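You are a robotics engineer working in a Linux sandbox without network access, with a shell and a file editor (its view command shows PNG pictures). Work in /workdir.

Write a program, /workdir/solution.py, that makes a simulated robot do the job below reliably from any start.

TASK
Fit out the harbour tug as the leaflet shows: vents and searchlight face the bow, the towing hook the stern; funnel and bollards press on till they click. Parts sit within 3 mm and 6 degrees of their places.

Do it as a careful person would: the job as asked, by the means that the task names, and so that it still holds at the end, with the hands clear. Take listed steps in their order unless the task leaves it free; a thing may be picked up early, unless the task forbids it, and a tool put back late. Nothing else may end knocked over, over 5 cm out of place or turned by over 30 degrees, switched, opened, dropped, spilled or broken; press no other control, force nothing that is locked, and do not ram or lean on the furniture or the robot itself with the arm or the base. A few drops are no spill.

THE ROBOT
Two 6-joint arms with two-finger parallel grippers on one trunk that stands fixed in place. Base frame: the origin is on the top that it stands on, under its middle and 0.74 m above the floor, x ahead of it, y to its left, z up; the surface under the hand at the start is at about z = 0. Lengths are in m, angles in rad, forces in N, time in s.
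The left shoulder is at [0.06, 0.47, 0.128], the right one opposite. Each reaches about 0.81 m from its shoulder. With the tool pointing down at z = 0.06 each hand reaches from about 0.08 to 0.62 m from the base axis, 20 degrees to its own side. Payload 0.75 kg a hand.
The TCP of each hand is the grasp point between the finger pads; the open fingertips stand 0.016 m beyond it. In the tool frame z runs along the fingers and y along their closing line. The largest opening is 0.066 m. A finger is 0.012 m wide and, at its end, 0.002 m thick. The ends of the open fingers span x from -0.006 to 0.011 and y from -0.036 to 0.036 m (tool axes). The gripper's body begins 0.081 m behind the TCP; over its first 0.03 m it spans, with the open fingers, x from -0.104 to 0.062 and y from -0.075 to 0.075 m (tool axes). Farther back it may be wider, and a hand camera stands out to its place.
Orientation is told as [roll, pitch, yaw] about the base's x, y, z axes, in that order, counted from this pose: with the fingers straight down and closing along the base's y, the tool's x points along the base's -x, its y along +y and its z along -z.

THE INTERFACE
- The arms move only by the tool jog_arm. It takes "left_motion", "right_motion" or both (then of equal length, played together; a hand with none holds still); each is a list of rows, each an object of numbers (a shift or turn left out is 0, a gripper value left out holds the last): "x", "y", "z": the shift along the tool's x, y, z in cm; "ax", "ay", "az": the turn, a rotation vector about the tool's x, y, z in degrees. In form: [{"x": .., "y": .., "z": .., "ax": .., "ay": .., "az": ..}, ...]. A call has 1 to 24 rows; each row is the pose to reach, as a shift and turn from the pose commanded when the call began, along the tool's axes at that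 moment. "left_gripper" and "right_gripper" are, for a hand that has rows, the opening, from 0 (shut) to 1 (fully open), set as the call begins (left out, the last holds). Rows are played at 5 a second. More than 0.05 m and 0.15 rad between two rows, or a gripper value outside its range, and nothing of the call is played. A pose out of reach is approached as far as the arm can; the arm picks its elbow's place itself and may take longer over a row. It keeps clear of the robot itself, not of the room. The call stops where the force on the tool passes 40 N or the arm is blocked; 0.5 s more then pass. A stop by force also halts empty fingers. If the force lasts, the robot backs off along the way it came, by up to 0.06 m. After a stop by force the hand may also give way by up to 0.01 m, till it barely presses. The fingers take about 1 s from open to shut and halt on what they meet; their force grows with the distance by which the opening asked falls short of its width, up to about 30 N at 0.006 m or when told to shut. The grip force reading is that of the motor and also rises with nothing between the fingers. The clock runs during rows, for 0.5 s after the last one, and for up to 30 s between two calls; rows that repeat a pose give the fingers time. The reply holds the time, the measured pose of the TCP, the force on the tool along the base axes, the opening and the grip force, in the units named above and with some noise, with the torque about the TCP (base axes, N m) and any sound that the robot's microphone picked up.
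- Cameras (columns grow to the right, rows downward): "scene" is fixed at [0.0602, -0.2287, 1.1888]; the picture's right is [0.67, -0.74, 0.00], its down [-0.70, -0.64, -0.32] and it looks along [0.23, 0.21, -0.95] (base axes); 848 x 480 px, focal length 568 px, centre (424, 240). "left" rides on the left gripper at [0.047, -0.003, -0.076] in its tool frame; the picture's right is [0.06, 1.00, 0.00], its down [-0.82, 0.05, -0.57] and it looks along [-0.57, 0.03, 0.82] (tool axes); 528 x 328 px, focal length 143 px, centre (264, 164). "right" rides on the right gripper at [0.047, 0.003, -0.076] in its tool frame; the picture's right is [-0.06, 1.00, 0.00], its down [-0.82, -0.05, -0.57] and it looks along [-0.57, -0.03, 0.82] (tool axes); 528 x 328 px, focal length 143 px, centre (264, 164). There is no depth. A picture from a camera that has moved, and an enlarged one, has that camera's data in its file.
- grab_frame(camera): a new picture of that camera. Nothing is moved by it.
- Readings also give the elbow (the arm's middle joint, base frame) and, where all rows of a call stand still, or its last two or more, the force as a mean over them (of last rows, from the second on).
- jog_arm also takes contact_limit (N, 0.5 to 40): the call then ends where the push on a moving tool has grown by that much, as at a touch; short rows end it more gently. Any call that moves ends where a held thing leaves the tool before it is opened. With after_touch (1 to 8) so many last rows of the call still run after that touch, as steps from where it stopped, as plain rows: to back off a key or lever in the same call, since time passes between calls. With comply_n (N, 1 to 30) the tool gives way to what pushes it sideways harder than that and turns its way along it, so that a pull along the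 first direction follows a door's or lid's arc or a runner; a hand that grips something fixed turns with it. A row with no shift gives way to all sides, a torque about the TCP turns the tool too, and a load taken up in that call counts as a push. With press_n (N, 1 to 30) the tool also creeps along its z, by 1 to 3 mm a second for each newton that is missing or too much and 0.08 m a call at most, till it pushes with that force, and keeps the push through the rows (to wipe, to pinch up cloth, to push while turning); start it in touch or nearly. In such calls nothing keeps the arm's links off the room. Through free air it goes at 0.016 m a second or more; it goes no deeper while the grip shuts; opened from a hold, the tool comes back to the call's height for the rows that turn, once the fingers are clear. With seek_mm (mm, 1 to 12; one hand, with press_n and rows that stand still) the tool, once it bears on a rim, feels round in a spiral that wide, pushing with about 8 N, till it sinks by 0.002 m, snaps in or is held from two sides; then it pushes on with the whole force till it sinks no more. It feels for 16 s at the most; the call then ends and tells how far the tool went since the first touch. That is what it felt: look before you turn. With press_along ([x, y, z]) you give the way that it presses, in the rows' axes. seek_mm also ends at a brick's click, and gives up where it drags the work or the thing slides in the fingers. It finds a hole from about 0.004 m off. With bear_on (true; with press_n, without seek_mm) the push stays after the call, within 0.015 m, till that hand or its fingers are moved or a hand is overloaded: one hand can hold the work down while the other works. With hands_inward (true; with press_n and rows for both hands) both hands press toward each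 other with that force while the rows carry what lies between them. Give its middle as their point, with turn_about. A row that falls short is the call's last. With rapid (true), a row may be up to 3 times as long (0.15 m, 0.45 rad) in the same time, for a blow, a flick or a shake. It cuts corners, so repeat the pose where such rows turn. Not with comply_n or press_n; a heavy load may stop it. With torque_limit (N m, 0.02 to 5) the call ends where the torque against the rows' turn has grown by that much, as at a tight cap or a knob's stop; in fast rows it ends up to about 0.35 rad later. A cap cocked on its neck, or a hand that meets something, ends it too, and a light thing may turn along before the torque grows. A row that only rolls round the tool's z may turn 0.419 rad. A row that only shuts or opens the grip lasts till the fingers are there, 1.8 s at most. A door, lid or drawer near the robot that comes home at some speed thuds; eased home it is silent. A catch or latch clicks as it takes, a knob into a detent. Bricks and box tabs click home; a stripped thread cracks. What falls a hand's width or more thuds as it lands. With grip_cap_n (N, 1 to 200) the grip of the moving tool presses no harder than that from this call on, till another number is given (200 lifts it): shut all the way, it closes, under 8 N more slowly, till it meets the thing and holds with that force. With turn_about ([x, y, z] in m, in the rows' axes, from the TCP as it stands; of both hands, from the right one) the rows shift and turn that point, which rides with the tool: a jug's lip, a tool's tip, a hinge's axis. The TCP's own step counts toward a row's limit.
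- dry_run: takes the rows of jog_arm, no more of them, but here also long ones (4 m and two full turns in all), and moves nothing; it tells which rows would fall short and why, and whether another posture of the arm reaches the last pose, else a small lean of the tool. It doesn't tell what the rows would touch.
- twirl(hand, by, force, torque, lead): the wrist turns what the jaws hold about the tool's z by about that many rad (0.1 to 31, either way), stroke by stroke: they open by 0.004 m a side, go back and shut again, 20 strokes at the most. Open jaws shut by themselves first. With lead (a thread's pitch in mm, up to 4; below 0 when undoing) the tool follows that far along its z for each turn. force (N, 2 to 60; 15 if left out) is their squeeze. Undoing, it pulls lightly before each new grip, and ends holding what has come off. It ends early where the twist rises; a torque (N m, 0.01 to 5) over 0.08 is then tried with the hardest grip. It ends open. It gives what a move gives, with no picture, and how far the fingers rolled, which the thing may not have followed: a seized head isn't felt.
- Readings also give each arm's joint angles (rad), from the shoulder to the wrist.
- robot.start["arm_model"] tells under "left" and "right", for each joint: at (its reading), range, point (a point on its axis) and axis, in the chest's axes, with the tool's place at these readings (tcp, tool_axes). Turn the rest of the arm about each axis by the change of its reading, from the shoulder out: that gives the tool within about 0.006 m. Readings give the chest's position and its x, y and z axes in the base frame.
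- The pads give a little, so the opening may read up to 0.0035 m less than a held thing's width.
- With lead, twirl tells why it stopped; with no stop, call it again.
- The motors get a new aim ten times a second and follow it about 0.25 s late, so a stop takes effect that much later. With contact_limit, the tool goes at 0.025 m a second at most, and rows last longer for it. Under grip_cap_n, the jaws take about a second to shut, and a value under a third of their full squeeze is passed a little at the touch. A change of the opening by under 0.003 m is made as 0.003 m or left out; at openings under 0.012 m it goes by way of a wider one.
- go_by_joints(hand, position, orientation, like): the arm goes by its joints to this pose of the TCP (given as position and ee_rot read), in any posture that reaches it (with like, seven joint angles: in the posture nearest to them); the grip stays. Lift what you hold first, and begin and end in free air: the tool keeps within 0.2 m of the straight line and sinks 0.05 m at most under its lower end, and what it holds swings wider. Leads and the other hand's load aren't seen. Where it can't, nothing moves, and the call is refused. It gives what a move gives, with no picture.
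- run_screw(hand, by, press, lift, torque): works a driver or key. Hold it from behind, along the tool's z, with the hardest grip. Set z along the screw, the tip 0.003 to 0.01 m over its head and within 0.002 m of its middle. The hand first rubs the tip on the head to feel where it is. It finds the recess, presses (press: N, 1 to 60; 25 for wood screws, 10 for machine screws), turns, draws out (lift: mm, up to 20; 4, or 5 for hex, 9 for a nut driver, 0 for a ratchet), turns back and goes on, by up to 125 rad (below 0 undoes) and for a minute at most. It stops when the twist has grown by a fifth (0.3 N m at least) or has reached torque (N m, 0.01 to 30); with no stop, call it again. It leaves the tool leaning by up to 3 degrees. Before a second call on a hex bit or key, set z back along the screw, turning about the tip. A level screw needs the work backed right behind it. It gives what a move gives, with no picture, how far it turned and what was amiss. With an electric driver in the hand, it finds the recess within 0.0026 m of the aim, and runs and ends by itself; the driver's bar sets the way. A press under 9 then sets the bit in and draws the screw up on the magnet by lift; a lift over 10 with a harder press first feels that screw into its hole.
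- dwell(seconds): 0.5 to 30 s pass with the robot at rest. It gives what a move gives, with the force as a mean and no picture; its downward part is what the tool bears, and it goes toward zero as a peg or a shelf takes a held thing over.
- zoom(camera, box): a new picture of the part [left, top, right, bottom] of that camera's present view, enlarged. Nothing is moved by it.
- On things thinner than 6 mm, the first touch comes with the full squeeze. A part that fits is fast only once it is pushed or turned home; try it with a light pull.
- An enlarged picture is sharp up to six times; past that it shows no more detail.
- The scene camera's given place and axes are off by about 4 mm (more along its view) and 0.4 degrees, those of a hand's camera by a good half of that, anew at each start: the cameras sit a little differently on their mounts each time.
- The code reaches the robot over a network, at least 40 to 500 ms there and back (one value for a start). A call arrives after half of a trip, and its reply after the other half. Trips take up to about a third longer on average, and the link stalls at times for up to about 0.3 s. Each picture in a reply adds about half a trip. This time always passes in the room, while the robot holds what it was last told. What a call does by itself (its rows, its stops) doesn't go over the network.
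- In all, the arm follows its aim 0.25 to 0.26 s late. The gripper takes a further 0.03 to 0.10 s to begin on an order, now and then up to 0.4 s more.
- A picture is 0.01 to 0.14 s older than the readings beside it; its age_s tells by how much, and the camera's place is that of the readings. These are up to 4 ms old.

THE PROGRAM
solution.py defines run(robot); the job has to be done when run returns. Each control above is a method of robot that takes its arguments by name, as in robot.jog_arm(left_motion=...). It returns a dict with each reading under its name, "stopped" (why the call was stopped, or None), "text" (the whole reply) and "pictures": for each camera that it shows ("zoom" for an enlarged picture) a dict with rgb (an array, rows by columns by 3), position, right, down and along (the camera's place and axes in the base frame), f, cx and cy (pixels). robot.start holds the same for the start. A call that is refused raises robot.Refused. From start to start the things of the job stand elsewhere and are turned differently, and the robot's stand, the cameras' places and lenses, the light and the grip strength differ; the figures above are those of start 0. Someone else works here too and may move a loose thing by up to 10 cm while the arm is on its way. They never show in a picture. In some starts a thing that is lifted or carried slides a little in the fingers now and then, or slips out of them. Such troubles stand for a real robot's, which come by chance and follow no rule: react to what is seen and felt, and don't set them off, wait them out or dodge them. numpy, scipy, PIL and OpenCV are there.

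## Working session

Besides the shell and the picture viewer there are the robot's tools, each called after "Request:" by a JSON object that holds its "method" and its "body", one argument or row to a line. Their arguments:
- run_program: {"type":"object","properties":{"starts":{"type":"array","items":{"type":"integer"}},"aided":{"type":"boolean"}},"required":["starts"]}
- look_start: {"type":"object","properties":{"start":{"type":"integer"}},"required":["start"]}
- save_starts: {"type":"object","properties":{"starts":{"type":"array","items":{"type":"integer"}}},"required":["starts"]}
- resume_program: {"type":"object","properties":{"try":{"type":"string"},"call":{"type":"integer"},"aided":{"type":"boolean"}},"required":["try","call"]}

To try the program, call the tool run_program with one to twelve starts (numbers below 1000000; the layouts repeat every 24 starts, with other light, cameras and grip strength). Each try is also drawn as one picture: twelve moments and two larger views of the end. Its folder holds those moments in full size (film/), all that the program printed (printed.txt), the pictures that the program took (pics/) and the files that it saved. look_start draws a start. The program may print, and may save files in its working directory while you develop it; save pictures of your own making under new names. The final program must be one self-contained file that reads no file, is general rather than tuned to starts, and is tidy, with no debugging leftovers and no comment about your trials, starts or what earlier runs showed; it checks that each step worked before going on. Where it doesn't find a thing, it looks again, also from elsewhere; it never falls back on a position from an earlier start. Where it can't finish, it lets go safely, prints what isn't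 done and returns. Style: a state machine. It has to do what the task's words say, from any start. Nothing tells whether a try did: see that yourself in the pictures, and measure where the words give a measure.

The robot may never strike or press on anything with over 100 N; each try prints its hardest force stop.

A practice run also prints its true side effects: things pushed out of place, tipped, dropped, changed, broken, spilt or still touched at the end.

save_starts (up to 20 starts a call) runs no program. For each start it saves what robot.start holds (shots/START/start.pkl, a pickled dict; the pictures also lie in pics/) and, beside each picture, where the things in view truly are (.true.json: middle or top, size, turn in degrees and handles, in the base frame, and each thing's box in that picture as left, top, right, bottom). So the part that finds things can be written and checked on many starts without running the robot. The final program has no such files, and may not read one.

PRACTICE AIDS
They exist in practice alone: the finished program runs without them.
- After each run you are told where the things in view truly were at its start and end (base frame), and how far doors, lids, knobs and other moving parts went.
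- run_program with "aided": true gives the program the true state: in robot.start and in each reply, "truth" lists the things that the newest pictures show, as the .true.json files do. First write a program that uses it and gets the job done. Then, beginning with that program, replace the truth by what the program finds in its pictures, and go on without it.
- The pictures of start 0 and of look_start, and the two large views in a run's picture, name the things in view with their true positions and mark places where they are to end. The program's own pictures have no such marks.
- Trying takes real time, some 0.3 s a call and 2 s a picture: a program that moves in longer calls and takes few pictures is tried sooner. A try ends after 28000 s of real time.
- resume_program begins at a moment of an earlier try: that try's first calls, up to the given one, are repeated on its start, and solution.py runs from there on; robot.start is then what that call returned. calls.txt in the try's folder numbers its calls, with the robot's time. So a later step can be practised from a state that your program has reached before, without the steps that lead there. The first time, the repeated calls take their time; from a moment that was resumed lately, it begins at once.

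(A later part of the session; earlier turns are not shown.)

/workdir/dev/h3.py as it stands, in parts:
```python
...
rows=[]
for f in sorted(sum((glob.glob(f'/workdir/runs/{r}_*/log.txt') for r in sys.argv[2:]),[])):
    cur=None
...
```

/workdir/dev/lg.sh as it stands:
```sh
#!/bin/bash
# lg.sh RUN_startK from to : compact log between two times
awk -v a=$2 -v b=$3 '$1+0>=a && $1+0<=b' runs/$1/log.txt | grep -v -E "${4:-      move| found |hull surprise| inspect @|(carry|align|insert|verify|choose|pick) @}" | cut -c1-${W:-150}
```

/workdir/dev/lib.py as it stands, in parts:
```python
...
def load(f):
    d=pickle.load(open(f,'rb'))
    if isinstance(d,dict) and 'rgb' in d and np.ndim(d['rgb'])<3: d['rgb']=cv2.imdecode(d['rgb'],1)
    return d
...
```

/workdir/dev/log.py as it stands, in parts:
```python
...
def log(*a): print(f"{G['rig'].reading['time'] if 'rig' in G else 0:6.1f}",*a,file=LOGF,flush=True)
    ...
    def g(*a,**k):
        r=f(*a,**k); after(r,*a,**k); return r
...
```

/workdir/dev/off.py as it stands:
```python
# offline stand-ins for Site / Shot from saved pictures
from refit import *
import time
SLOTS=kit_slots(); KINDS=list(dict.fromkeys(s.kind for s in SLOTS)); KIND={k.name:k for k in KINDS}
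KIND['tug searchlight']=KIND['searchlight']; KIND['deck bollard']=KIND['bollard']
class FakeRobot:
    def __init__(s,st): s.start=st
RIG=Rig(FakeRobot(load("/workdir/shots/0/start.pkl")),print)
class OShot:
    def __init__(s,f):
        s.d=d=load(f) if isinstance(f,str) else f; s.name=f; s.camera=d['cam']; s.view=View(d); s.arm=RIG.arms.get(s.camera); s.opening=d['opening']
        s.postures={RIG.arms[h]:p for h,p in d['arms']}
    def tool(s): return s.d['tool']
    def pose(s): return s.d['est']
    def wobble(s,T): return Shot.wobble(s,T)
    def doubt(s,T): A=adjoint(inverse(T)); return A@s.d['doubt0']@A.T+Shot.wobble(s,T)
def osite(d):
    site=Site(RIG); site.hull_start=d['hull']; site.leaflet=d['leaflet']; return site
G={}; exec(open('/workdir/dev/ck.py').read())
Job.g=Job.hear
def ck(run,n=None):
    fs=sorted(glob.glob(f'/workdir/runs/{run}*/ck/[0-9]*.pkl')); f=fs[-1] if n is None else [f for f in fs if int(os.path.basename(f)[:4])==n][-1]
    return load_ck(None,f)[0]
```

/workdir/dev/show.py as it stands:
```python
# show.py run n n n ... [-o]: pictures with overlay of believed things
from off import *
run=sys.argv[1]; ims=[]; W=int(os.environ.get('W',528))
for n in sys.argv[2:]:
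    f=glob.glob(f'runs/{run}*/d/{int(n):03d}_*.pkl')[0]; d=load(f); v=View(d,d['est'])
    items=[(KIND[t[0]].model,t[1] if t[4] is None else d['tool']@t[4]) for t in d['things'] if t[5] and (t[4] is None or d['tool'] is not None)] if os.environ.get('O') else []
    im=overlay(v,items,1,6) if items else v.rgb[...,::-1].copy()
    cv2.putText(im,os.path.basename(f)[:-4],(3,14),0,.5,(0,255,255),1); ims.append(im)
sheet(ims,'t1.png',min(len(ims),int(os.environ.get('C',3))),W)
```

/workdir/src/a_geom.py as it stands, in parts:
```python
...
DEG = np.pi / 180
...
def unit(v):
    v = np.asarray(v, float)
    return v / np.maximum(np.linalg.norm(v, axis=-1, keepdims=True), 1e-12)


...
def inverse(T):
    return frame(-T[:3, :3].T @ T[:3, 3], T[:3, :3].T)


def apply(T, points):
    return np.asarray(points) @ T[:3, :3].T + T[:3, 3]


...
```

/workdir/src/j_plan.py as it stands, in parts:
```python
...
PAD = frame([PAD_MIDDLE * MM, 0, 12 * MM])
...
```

View /workdir/t1.png

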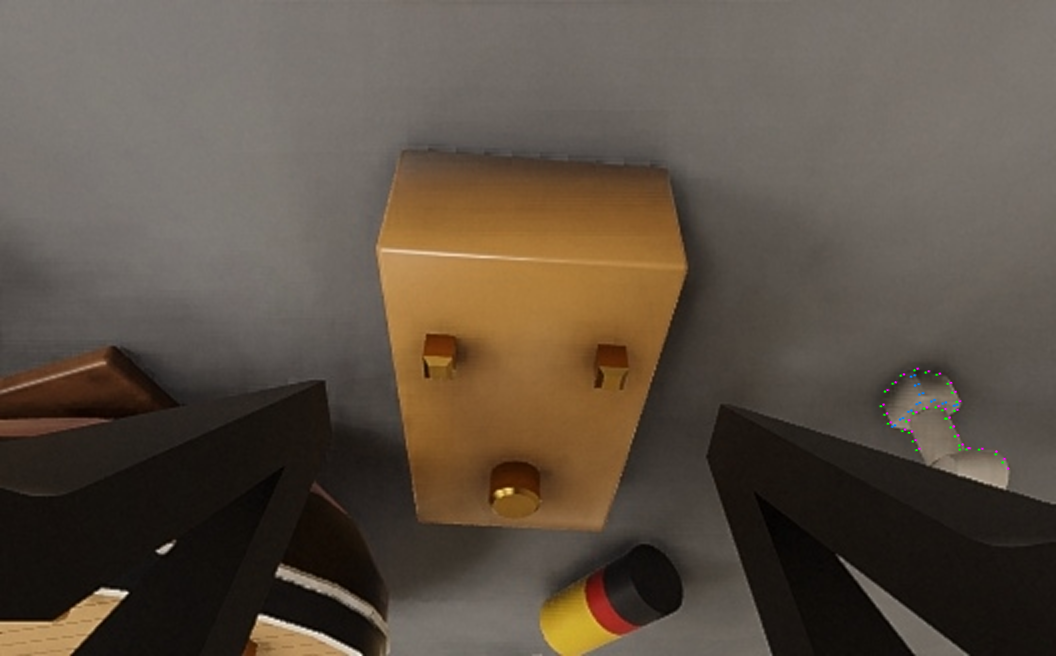

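```bash
cd /workdir; grep -h -A1 -E "approach @.* (8[0-9]|9[0-9]|1[0-9][0-9])\.\]$" runs/02[1-7]_*/log.txt | grep confirm | awk '{$1="";print}' | cut -c1-70 | head -30; grep -c "search_deck" runs/02[4-7]_*/log.txt | grep -v ":0" | tr '\n' ' '; echo; W=150 dev/lg.sh 027_start45 1270 1400 | head -50
```

```text
 #179 confirm bollard sup0.84 n123 tint0.06 sh1.00 s16 [-0.8 0.2 -2.4 
 #173 confirm bollard sup0.51 n107 tint0.25 sh1.00 s7 [-0.5 4.5 -0.3 -
 #178 confirm bollard sup0.50 n112 tint0.22 sh1.00 s6 [-0.7 4.2 -0.7 -
 #184 confirm bollard sup0.52 n104 tint0.25 sh1.00 s8 [-0.6 4.6 -0.7 -
 #189 confirm bollard sup0.52 n104 tint0.24 sh1.00 s7 [-0. 4.6 -0.2 -7
 #479 confirm bollard sup0.47 n74 tint0.17 sh1.00 s-0 [ 4.2 6.5 -1.2 -
 #280 confirm mast sup0.65 n131 tint0.72 sh1.00 s139 [ 0.5 0.9 0.2 -1.
 #150 confirm bollard sup0.20 n119 tint0.06 sh1.00 s-29 [ 4.3 7.5 0.2 
 #228 confirm towing post sup0.70 n83 tint0.83 sh1.00 s52 [ 1.2 1.4 1.
 #397 confirm searchlight sup0.73 n171 tint0.66 sh0.97 s92 [ 0.3 1.1 -
 #230 confirm cowl vent sup0.54 n105 tint0.92 sh1.00 s54 [-6.1 0.1 0.3
 #231 confirm cowl vent sup0.52 n107 tint0.89 sh1.00 s52 [-2.3 1.6 0.4
 #237 confirm cowl vent sup0.50 n87 tint0.81 sh1.00 s36 [-4.9 4.9 -0.1
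 #242 confirm cowl vent sup0.49 n104 tint0.62 sh1.00 s33 [-3.2 3. 0.4 
 #249 confirm cowl vent sup0.51 n89 tint0.75 sh1.00 s35 [-3.2 4.9 -0.2
 #250 confirm cowl vent sup0.47 n96 tint0.84 sh1.00 s41 [-2.6 -0.9 -0.
 #256 confirm cowl vent sup0.50 n91 tint0.78 sh1.00 s37 [-3.6 4.8 -0.2
 #257 confirm cowl vent sup0.47 n99 tint0.86 sh1.00 s43 [-1.4 0.4 0.4 
 #263 confirm cowl vent sup0.50 n90 tint0.75 sh1.00 s35 [-2.9 4.4 -0.1
 #264 confirm cowl vent sup0.45 n103 tint0.79 sh1.00 s39 [-0.1 1.9 0.4
 #271 confirm cowl vent sup0.52 n92 tint0.76 sh1.00 s38 [-2.4 5. -0.1 
 #272 confirm cowl vent sup0.48 n96 tint0.84 sh1.00 s42 [-3.1 -1. -0.1
 #278 confirm cowl vent sup0.50 n90 tint0.79 sh1.00 s37 [-4.1 4.6 -0.4
 #279 confirm cowl vent sup0.44 n103 tint0.79 sh1.00 s38 [ 0.1 1.8 0.2
 #286 confirm cowl vent sup0.51 n91 tint0.75 sh1.00 s36 [-2.8 5.1 0.1 
 #287 confirm cowl vent sup0.50 n97 tint0.83 sh1.00 s43 [-2.5 -1.1 0.2
 #293 confirm cowl vent sup0.50 n104 tint0.74 sh1.00 s42 [-2.1 3.5 0.7
 #275 confirm searchlight sup0.83 n157 tint0.68 sh0.96 s95 [-0. 0.9 -0
 #303 confirm searchlight sup0.76 n152 tint0.82 sh1.00 s91 [ 0.6 0. 0.
runs/024_start0/log.txt:1 runs/024_start1/log.txt:1 runs/024_start2/log.txt:17 runs/024_start4/log.txt:1 runs/024_start8/log.txt:4 runs/024_start9/log.txt:3 runs/025_start24/log.txt:1 runs/025_start27/log.txt:1 runs/025_start28/log.txt:1 runs/025_start29/log.txt:6 runs/025_start31/log.txt:2 runs/025_start32/log.txt:4 runs/025_start33/log.txt:2 runs/025_start34/log.txt:4 runs/026_start13/log.txt:2 runs/026_start14/log.txt:1 runs/026_start18/log.txt:2 runs/026_start19/log.txt:2 runs/026_start20/log.txt:2 runs/026_start21/log.txt:3 runs/026_start23/log.txt:2 runs/027_start37/log.txt:1 runs/027_start38/log.txt:2 runs/027_start42/log.txt:23 runs/027_start44/log.txt:1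 runs/027_start45/log.txt:1 runs/027_start47/log.txt:1 runs/027_start51/log.txt:2 runs/027_start54/log.txt:1 runs/027_start57/log.txt:6 
1272.5    #259 grip sup0.59 n167 tint0.41 sh0.93 s89 [-0.1  0.1  0.1 -0.1  0.6  0.1] w 5.2
1272.5    ground [ 0.5 -0.4  0.5 -0.1 -0.1  0. ]
1278.0    bear 2.5 left 4.4 at [ 1.4 -3.5  6.8 -0.6 -0.4 -0. ]
1279.5    TRY mast False 2 [ 1.1 -3.8 14.4 -0.6 -0.3 -0.1] rise 14.6 lean 36
1279.5    #261 grip sup0.62 n159 tint0.35 sh0.81 s85 [-0.2  0.  -0.1  0.2  0.7 -0.1] w 5.2
1282.5    bear 2.5 left 4.7 at [ 1.6 -1.9  7.2 -0.6 -0.8 -0.2]
1284.0    TRY mast False 3 [ 0.7 -1.2 13.2 -0.5 -0.7 -0.2] rise 13.6 lean 37
1284.0    #262 grip sup0.64 n141 tint0.35 sh0.74 s82 [-0.  -0.1  0.1 -0.1  1.1  0.1] w 5.2
1287.0    bear 2.5 left 4.6 at [ 1.1 -1.5  7.  -0.5 -0.4  0. ]
1288.3    TRY mast False 4 [ 1.4 -3.  13.9 -0.5 -0.4 -0. ] rise 14.2 lean 38
1288.3    #263 grip sup0.67 n147 tint0.35 sh0.76 s95 [ 0.   0.   0.1 -0.   0.8  0.1] w 5.2
1291.7    bear 2.5 left 4.3 at [ 0.9 -1.   6.7 -0.3 -0.3 -0.1]
1293.1    TRY mast False 5 [ 1.3 -2.1 14.2 -0.4 -0.3 -0.1] rise 14.4 lean 39
1293.1    #264 grip sup0.65 n146 tint0.33 sh0.75 s85 [-0.1  0.  -0.3  0.   0.5  0. ] w 5.2
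1301.3    #265 grip sup0.59 n162 tint0.63 sh0.93 s132 [ 0.5  0.   0.9 -0.1  1.3  0.1] w 5.2
1301.3 set_down @806
1304.4    bear 1.0 left 1.4 at [ 0.9  0.3  0.5  0.5 -0.1 -0.6]
1309.0 plan_move @811
1309.0 approach @811 mast left w6 [30d o23 c0.9 sk0|30d o23 c1.5] seat [490. 380.  65.]
1313.0    #267 confirm mast sup0.35 n127 tint0.38 sh1.00 s-23 [-3.1 -4.2  0.3  0.2 -0.2 -3.2]
1313.0 approach @813 mast left w6 [30d o23 c1.2 sk0|30d o23 c1.5] seat [486. 375.  66.]
1315.1    #268 confirm mast sup0.75 n127 tint0.72 sh1.00 s194 [-0.2 -0.4  0.  -0.1  0.1 -0.7]
1323.5    grasp True mast w 4.8 of 6.3
1334.3    #269 grip None [-0. -0. -0.  0.  0.  0.] w 4.8
1334.3 EVENT grip not seen mast 269
1334.3    ground [ 0.1  0.  -0.   0.  -0.  -0. ]
1337.5    bear 2.5 left 4.7 at [ 0.8  0.1  7.2 -0.3 -0.3 -0. ]
1338.5    TRY mast False 1 [ 0.4  0.  11.6 -0.4 -0.2  0.1] rise 11.8 lean 30
1338.5    #271 grip None [-0. -0. -0.  0.  0.  0.] w 4.8
1338.5 EVENT grip not seen mast 271
1341.1    bear 2.5 left 4.8 at [-0.5 -0.2  7.3 -0.2 -0.3 -0.2]
1342.1    TRY mast False 2 [-0.3 -0.8 11.8 -0.4 -0.2 -0. ] rise 12.0 lean 30
1342.1    #272 grip None [-0. -0. -0.  0.  0.  0.] w 4.8
1342.1 EVENT grip not seen mast 272
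1347.2    bear 2.5 left 4.8 at [ 1.7 -0.9  7.4 -0.5 -0.7  0. ]
1348.4    TRY mast False 3 [ 1.2 -1.6 12.9 -0.7 -0.6  0.1] rise 13.3 lean 31
1348.4    #273 grip None [-0. -0. -0.  0.  0.  0.] w 4.8
1348.4 EVENT grip not seen mast 273
1353.5    bear 2.5 left 4.8 at [ 0.6 -0.4  7.3 -0.2 -0.3  0. ]
1354.7    TRY mast False 4 [ 0.2 -1.1 10.4 -0.2 -0.3 -0.1] rise 10.5 lean 30
1354.7    #274 grip sup0.43 n77 tint0.37 sh0.60 s17 [ 1.7  0.7 -1.2 -6.   3.8  9.6] w 4.8
1362.9    #275 grip None [-0. -0.  0.  0.  0.  0.] w 4.8
1362.9 EVENT grip not seen mast 275
1362.9    #276 confirm mast sup0.42 n21 tint0.47 sh0.47 s4 [ 0.1  0.7  0.   0.  -0.2 -0. ]
1362.9    #276 confirm mast sup0.46 n27 tint0.27 sh0.33 s-4 [-0.1 -1.7  0.   0.  -0.1  0.1]
1362.9    #276 confirm mast sup0.44 n15 tint0.00 sh0.00 s0 [ 0.9  4.4  0.  -0.1 -0.1 -0.8]
1362.9    #276 confirm mast sup0.32 n24 tint0.34 sh0.19 s-1 [ 0.3 -0.7  0.  -0.  -0.2  0.1]
1362.9 set_down @850
1365.9    bear 1.0 left 2.7 at [ 0.8  0.6  1.7  0.2 -0.3 -0.2]
1370.2 plan_move @855
```

```bash
cd /workdir; W=150 dev/lg.sh 027_start45 1225 1272 | tail -14; grep -E "approach @.*mast|TRY mast True" runs/027_start45/log.txt | cut -c1-130; O=1 C=3 W=520 python3 dev/show.py 027_start45 257 259 264 269 271 274
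```

```text
1225.0    #250 grip sup0.71 n209 tint0.23 sh0.99 s31 [ 0.1  0.  -0.2  0.1  0.1 -0.4] w 13.6
1225.0    TRY searchlight True 1 [ 0.3 -0.4 -1.2 -0.2  0.2  0.5] rise -1.1 lean 14
1229.7    ground [-0.8 -0.5 -0.9  0.1 -0.1  0. ]
1229.7    #253 seated True searchlight sup0.80 n217 tint0.81 sh1.00 s85 [-0.2 -0.6 -1.2  0.2 -0.1  0.6] v [ -98.  -30. -100.]
1229.7 plan_move @756
1229.7 approach @756 mast left w6 [30d o34 c1.3 sk0|30d o31 c1.6] seat [526.  77.  66.]
1243.7    #254 confirm mast sup0.70 n182 tint0.78 sh1.00 s223 [ 1.7  0.1  0.8 -0.3  0.4 -2.1]
1255.1    grasp True mast w 5.2 of 6.3
1260.3    #255 grip sup0.69 n140 tint0.29 sh0.85 s91 [ 2.2 -0.1  1.4 -0.2 -3.8  0.4] w 5.2
1261.8    #256 grip sup0.62 n156 tint0.33 sh0.89 s83 [ 0.1 -0.  -0.1  0.1  0.  -0. ] w 5.2
1261.8    ground [ 0.7 -0.1 -0.  -0.1 -0.1  0.1]
1267.7    bear 2.5 left 4.4 at [ 7.3 -6.8  6.8 -1.9 -1.5 -0. ]
1268.8    TRY mast False 1 [ 11.5 -10.7   6.2  -2.7  -2.2  -0.1] rise 7.4 lean 30
1268.8    #258 grip sup0.62 n170 tint0.38 sh0.87 s88 [-0.4  0.   0.3  0.3  7.9  0.1] w 5.2
1229.7 approach @756 mast left w6 [30d o34 c1.3 sk0|30d o31 c1.6] seat [526.  77.  66.]
1309.0 approach @811 mast left w6 [30d o23 c0.9 sk0|30d o23 c1.5] seat [490. 380.  65.]
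1313.0 approach @813 mast left w6 [30d o23 c1.2 sk0|30d o23 c1.5] seat [486. 375.  66.]
1370.2 approach @855 mast left w6 [30d o25 c0.9 sk0|30d o23 c1.5] seat [490. 380.  65.]
1377.4 approach @858 mast left w6 [30d o25 c0.9 sk0|30d o23 c1.5] seat [485. 370.  66.]
1424.8 approach @886 mast left w6 [30d o25 c0.9 sk0|30d o23 c1.5] seat [490. 380.  65.]
1536.2 approach @976 mast left w6 [30d o25 c0.9 sk0|30d o23 c1.5] seat [490. 380.  65.]
1584.5 approach @1005 mast left w6 [30d o25 c0.9 sk0|30d o23 c1.5] seat [490. 380.  65.]
1648.7 approach @1049 mast left w6 [30d o25 c0.9 sk0|30d o23 c1.5] seat [490. 380.  65.]
1650.1 approach @1051 mast left w6 [30d o25 c0.9 sk0|30d o23 c1.5] seat [496. 393.  66.]
1713.6 approach @1095 mast left w7 [30d o14 c0.9 sk0|30d o14 c1.3] seat [370. 400.  65.]
1718.3 approach @1097 mast left w7 [30d o14 c0.8 sk0|30d o14 c1.3] seat [375. 407.  65.]
1784.6 approach @1151 mast left w7 [30d o14 c0.9 sk0|30d o14 c1.3] seat [370. 400.  65.]
1807.6    TRY mast True 1 [-0.1 -0.2  1.2 -0.1  0.2  0.1] rise 1.3 lean 30
```

View /workdir/t1.png

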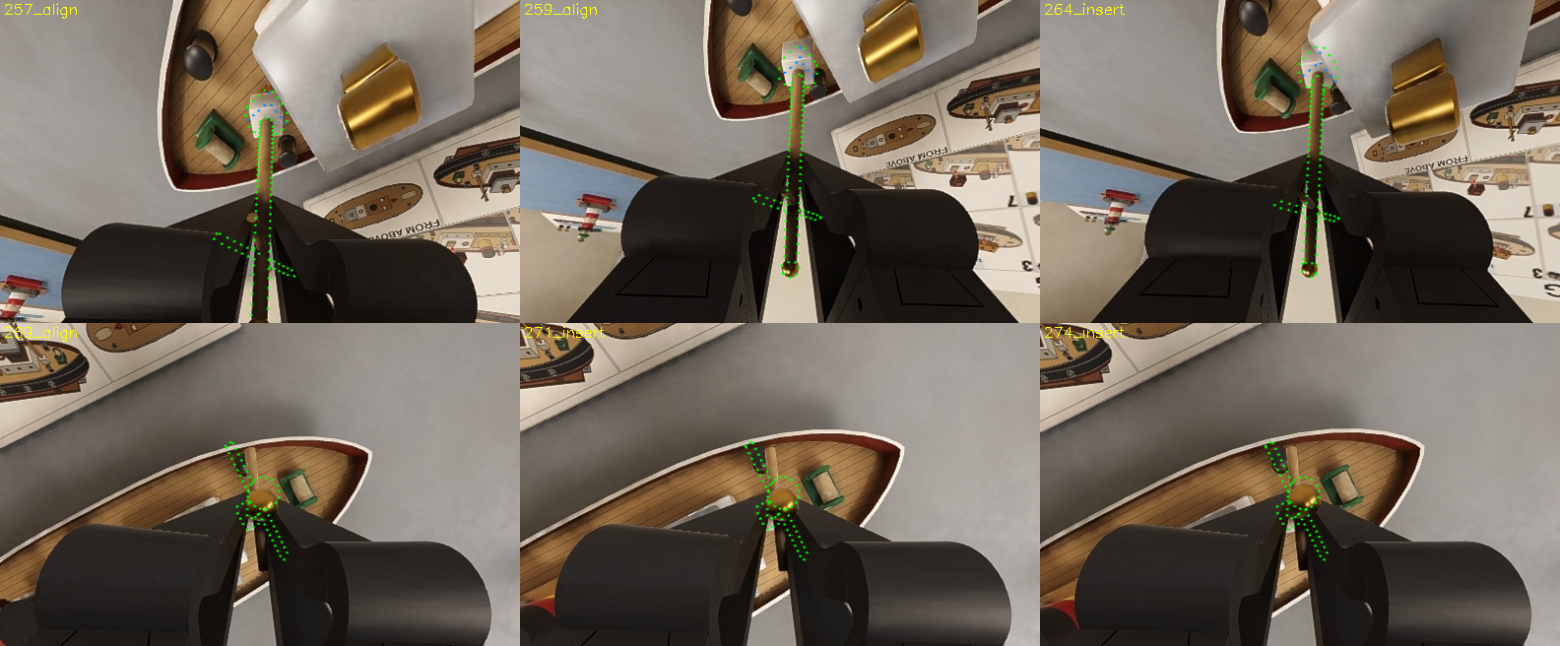

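```bash
cd /workdir; cat > dev/o8.py <<'EOF'
from off import *
import re,collections
R=collections.defaultdict(list)
for f in sorted(sum((glob.glob(f'/workdir/runs/{r}_*/log.txt') for r in sys.argv[1:]),[])):
    run=os.path.dirname(f); cur=None
    for l in open(f):
        m=re.search(r'approach @\d+ (.*) (left|right) w(\d+) \[\d+d o(\d+)',l)
        if m: ap=m
        if 'grasp True' in l: cur=dict(kind=ap[1],w=ap[3],o=ap[4],n=None,tries=0,ok=False,run=run[-11:].replace('_start','/'))
        m=re.search(r'#(\d+) grip (sup[\d.]+|None)',l)
        if m and cur and cur['n'] is None:
            cur['n']=int(m[1]); cur['sup']=m[2]; d=pickle.load(open(glob.glob(f'{run}/d/{int(m[1]):03d}_*')[0],'rb')); g=[t[4] for t in d['things'] if t[5]][0]
            eye=apply(inverse(g),np.array([.047,0,-.076])); cur['ang']=np.arccos(unit(eye-apply(inverse(g),PAD[:3,3])*[0,0,1])[2])/DEG; cur['z']=apply(inverse(g),PAD[:3,3])[2]*1e3; cur['lean']=np.arccos(np.clip(-g[2,2],-1,1))/DEG*np.sign(g[0,2])
        if ' TRY ' in l and cur:
            if not cur['tries']: R[cur['kind']].append(cur)
            cur['tries']+=1; cur['ok']='True' in l
for k,v in R.items(): t=np.array([c['tries'] for c in v]); print(f"{k:16s} n{len(v)} mean {t.mean():.1f} max {t.max()} failed grips {sum(not c['ok'] for c in v)}")
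print([(round(c['lean']),round(c['ang']),round(c['z']),c['o'],c['sup'][-2:],c['tries'],'' if c['ok'] else 'X') for c in sorted(R['mast'],key=lambda c:c['lean'])])
EOF
python3 dev/o8.py 025 026 027; grep -n "class Cover" -A48 src/b_shape.py; grep -n "def finger_solids" -B1 -A16 src/d_things.py;  grep -n "def finger_model" -B1 -A5 src/d_things.py; grep -n "self.points" src/b_shape.py
```

```text
drive motor      n39 mean 2.5 max 18 failed grips 3
ballast weight   n37 mean 1.4 max 6 failed grips 1
battery pack     n37 mean 1.6 max 18 failed grips 1
radio receiver   n36 mean 1.1 max 2 failed grips 0
engine casing    n36 mean 1.2 max 4 failed grips 0
deckhouse        n36 mean 1.1 max 2 failed grips 0
bollard          n147 mean 1.8 max 18 failed grips 4
anchor winch     n35 mean 1.3 max 5 failed grips 0
lifeboat         n36 mean 1.6 max 8 failed grips 2
towing post      n35 mean 1.5 max 8 failed grips 0
cowl vent        n67 mean 1.4 max 4 failed grips 0
funnel           n33 mean 1.5 max 7 failed grips 0
wheelhouse       n33 mean 1.1 max 2 failed grips 0
wheelhouse roof  n33 mean 2.0 max 11 failed grips 0
searchlight      n40 mean 3.2 max 18 failed grips 4
mast             n43 mean 1.9 max 10 failed grips 9
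[(-31, 57, 73, '34', '69', 5, 'X'), (0, 26, 71, '14', '60', 1, ''), (0, 26, 57, '14', '69', 1, ''), (0, 26, 71, '14', '60', 1, ''), (0, 27, 57, '14', '70', 1, ''), (0, 26, 71, '14', '56', 1, ''), (0, 26, 56, '14', '71', 1, ''), (0, 27, 71, '14', '63', 1, ''), (0, 26, 70, '14', '68', 1, ''), (0, 26, 70, '14', '61', 1, ''), (0, 26, 56, '14', '75', 1, ''), (0, 26, 56, '14', '67', 3, ''), (0, 26, 70, '14', '68', 1, ''), (0, 27, 57, '14', '77', 2, ''), (0, 27, 57, '14', '64', 1, ''), (0, 27, 57, '14', '83', 1, ''), (0, 26, 57, '14', '71', 1, ''), (0, 26, 70, '14', '72', 1, ''), (0, 27, 56, '14', '78', 1, ''), (0, 26, 71, '14', '67', 2, ''), (0, 27, 71, '14', '61', 1, ''), (0, 26, 71, '14', '61', 1, ''), (0, 27, 70, '14', '64', 1, ''), (0, 26, 71, '14', '63', 1, ''), (0, 26, 55, '14', '81', 1, ''), (0, 26, 70, '14', '65', 1, ''), (0, 26, 70, '14', '72', 1, ''), (0, 27, 69, '14', '71', 1, ''), (7, 19, 55, '14', '61', 1, ''), (7, 19, 57, '14', '69', 1, ''), (7, 19, 57, '14', '63', 1, ''), (15, 11, 56, '14', '63', 3, ''), (23, 4, 84, '9', '55', 2, ''), (30, 4, 84, '25', 'ne', 3, 'X'), (30, 4, 85, '23', 'ne', 4, 'X'), (30, 4, 84, '25', 'ne', 4, 'X'), (30, 4, 83, '25', 'ne', 10, 'X'), (30, 4, 85, '25', 'ne', 1, 'X'), (30, 4, 71, '14', '49', 5, 'X'), (30, 4, 71, '14', '55', 1, ''), (30, 4, 84, '25', 'ne', 1, 'X'), (37, 12, 85, '15', '51', 5, 'X'), (60, 34, 56, '14', '68', 2, '')]
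86:class Cover:
87-    """Convex bodies in one frame, which may hide things or stand in the way."""
88-
89-    def __init__(self, placed):
90-        self.planes, low, high = [], [], []
91-        for solid, T in placed:
92-            normals, corners = solid.normals @ T[:3, :3].T, apply(T, solid.corners)
93-            self.planes.append(np.c_[normals, solid.offsets + normals @ T[:3, 3]].astype(np.float32))
94-            low.append(corners.min(0) - solid.radius)
95-            high.append(corners.max(0) + solid.radius)
96-        self.low, self.high = np.reshape(low, (-1, 3)), np.reshape(high, (-1, 3))
97-
98-    def hides(self, points, eye, margin=0.0, own=None):
99-        """Which of the points the eye can't see; own numbers the body that each point lies on."""
100-        hidden, sights = np.zeros(len(points), bool), np.float32(points - eye)
101-        centres, radii = (self.low + self.high) / 2 - eye, np.linalg.norm(self.high - self.low, axis=1) / 2 + margin
102-        grazing = np.sqrt(np.maximum((centres ** 2).sum(1) - radii ** 2, 0)) - (np.linalg.norm(centres, axis=1) < radii)
103-        passed = np.float32(centres) @ (sights / np.linalg.norm(sights, axis=1)[:, None]).T > np.float32(grazing)[:, None]
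104-        if own is not None:
105-            passed &= own != np.arange(len(radii))[:, None]
106-        for k in np.nonzero(passed.any(1))[0]:
107-            rays = np.nonzero(passed[k] & ~hidden)[0]
108-            normals, limit = self.planes[k][:, :3], self.planes[k][:, 3:] + np.float32(margin)
109-            near = normals @ points[rays].T.astype(np.float32) - limit
110-            drop = near - (normals @ eye[:, None].astype(np.float32) - limit)
111-            falling = drop > 0
112-            cross = near / np.where(falling, drop, np.minimum(drop, -1e-9))
113-            enter, leave = np.where(falling, cross, 0).max(0, initial=0), np.where(falling, 1, cross).min(0, initial=1)
114-            hidden[rays] = enter < leave
115-        return hidden
116-
117-    def distance(self, points, most):
118-        """At least how far each point is from the bodies, told up to most."""
119-        distance = np.full(len(points), most, np.float32)
120-        points = np.ascontiguousarray(points.T, np.float32)
121-        low, high = points.min(1, initial=np.inf), points.max(1, initial=-np.inf)
122-        for k in np.nonzero(((self.low - most < high) & (self.high + most > low)).all(1))[0]:
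123-            boxed = np.maximum(self.low[k, :, None] - points, points - self.high[k, :, None]).max(0)
124-            near = np.nonzero(boxed < distance)[0]
125-            planed = (self.planes[k][:, :3] @ points[:, near] - self.planes[k][:, 3:]).max(0)
126-            distance[near] = np.minimum(distance[near], np.maximum(planed, boxed[near]))
127-        return distance
128-
129-
130-class Model:
131-    """A rigid thing made of solids, of lines drawn on them, and of bulk whose edges aren't looked for."""
132-
133-    def __init__(self, solids, lines=(), bulk=()):
134-        self.solids = list(solids) + list(bulk)
185-
186:def finger_solids(opening):
187-    """The fingers in the tool frame: blade, shank and carriage of each."""
188-    sections = ((16.3, -1.7, 8.5, 0, 0.8), (-19.2, -14.4, 15.6, 3.5, 13.2), (-45, -23, 26, 5, 24), (-81, -26, 29, 2, 41))
189-    solids = []
190-    for side in (1, -1):
191-        rings = [oblong(z, front - back, thick, (front + back) / 2, side * (opening / MM / 2 + inset + thick / 2))
192-                 for z, back, front, inset, thick in sections]
193-        solids += [Solid(rings[k:k + 2], crease=0.3) for k in range(3)]
194-    return solids
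195-
196-
197-def finger_model(opening):
198-    solids = finger_solids(opening)
199-    model = Model(solids[::3], bulk=solids[1:3] + solids[4:])
200-    model.edges[(model.edges[:, 2] < 0) & (model.edges[:, 5] < 0), 13:15] = 0
201-    return model
202-
196-
197:def finger_model(opening):
198-    solids = finger_solids(opening)
199-    model = Model(solids[::3], bulk=solids[1:3] + solids[4:])
200-    model.edges[(model.edges[:, 2] < 0) & (model.edges[:, 5] < 0), 13:15] = 0
201-    return model
202-
146:        self.points, self.normals = points[outer], normals[outer]
189:        keep = ((unit(eye - self.points) * self.normals).sum(1) > 0.3) & (self.colours != "")
190:        keep[keep] = ~self.cover.hides(self.points[keep], eye, 0.2 * MM, self.bearer[keep])
191:        return self.points[keep], self.colours[keep]
```

```bash
cd /workdir && ls && wc -l src/*.py
```

```text
dev
log.txt
m1.png
pics
runs
shots
solution.py
src
start0
t1.png
t2.png
t3.png
t_leaf.png
t_mos.png
   109 src/a_geom.py
   192 src/b_shape.py
   213 src/c_view.py
   218 src/d_things.py
   136 src/d_with_kit.py
   244 src/e_arm.py
   127 src/f_rig.py
   297 src/g_site.py
    77 src/h_moves.py
   358 src/i_find.py
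   439 src/j_plan.py
   202 src/k_hand.py
   418 src/l_job.py
  3030 total
```

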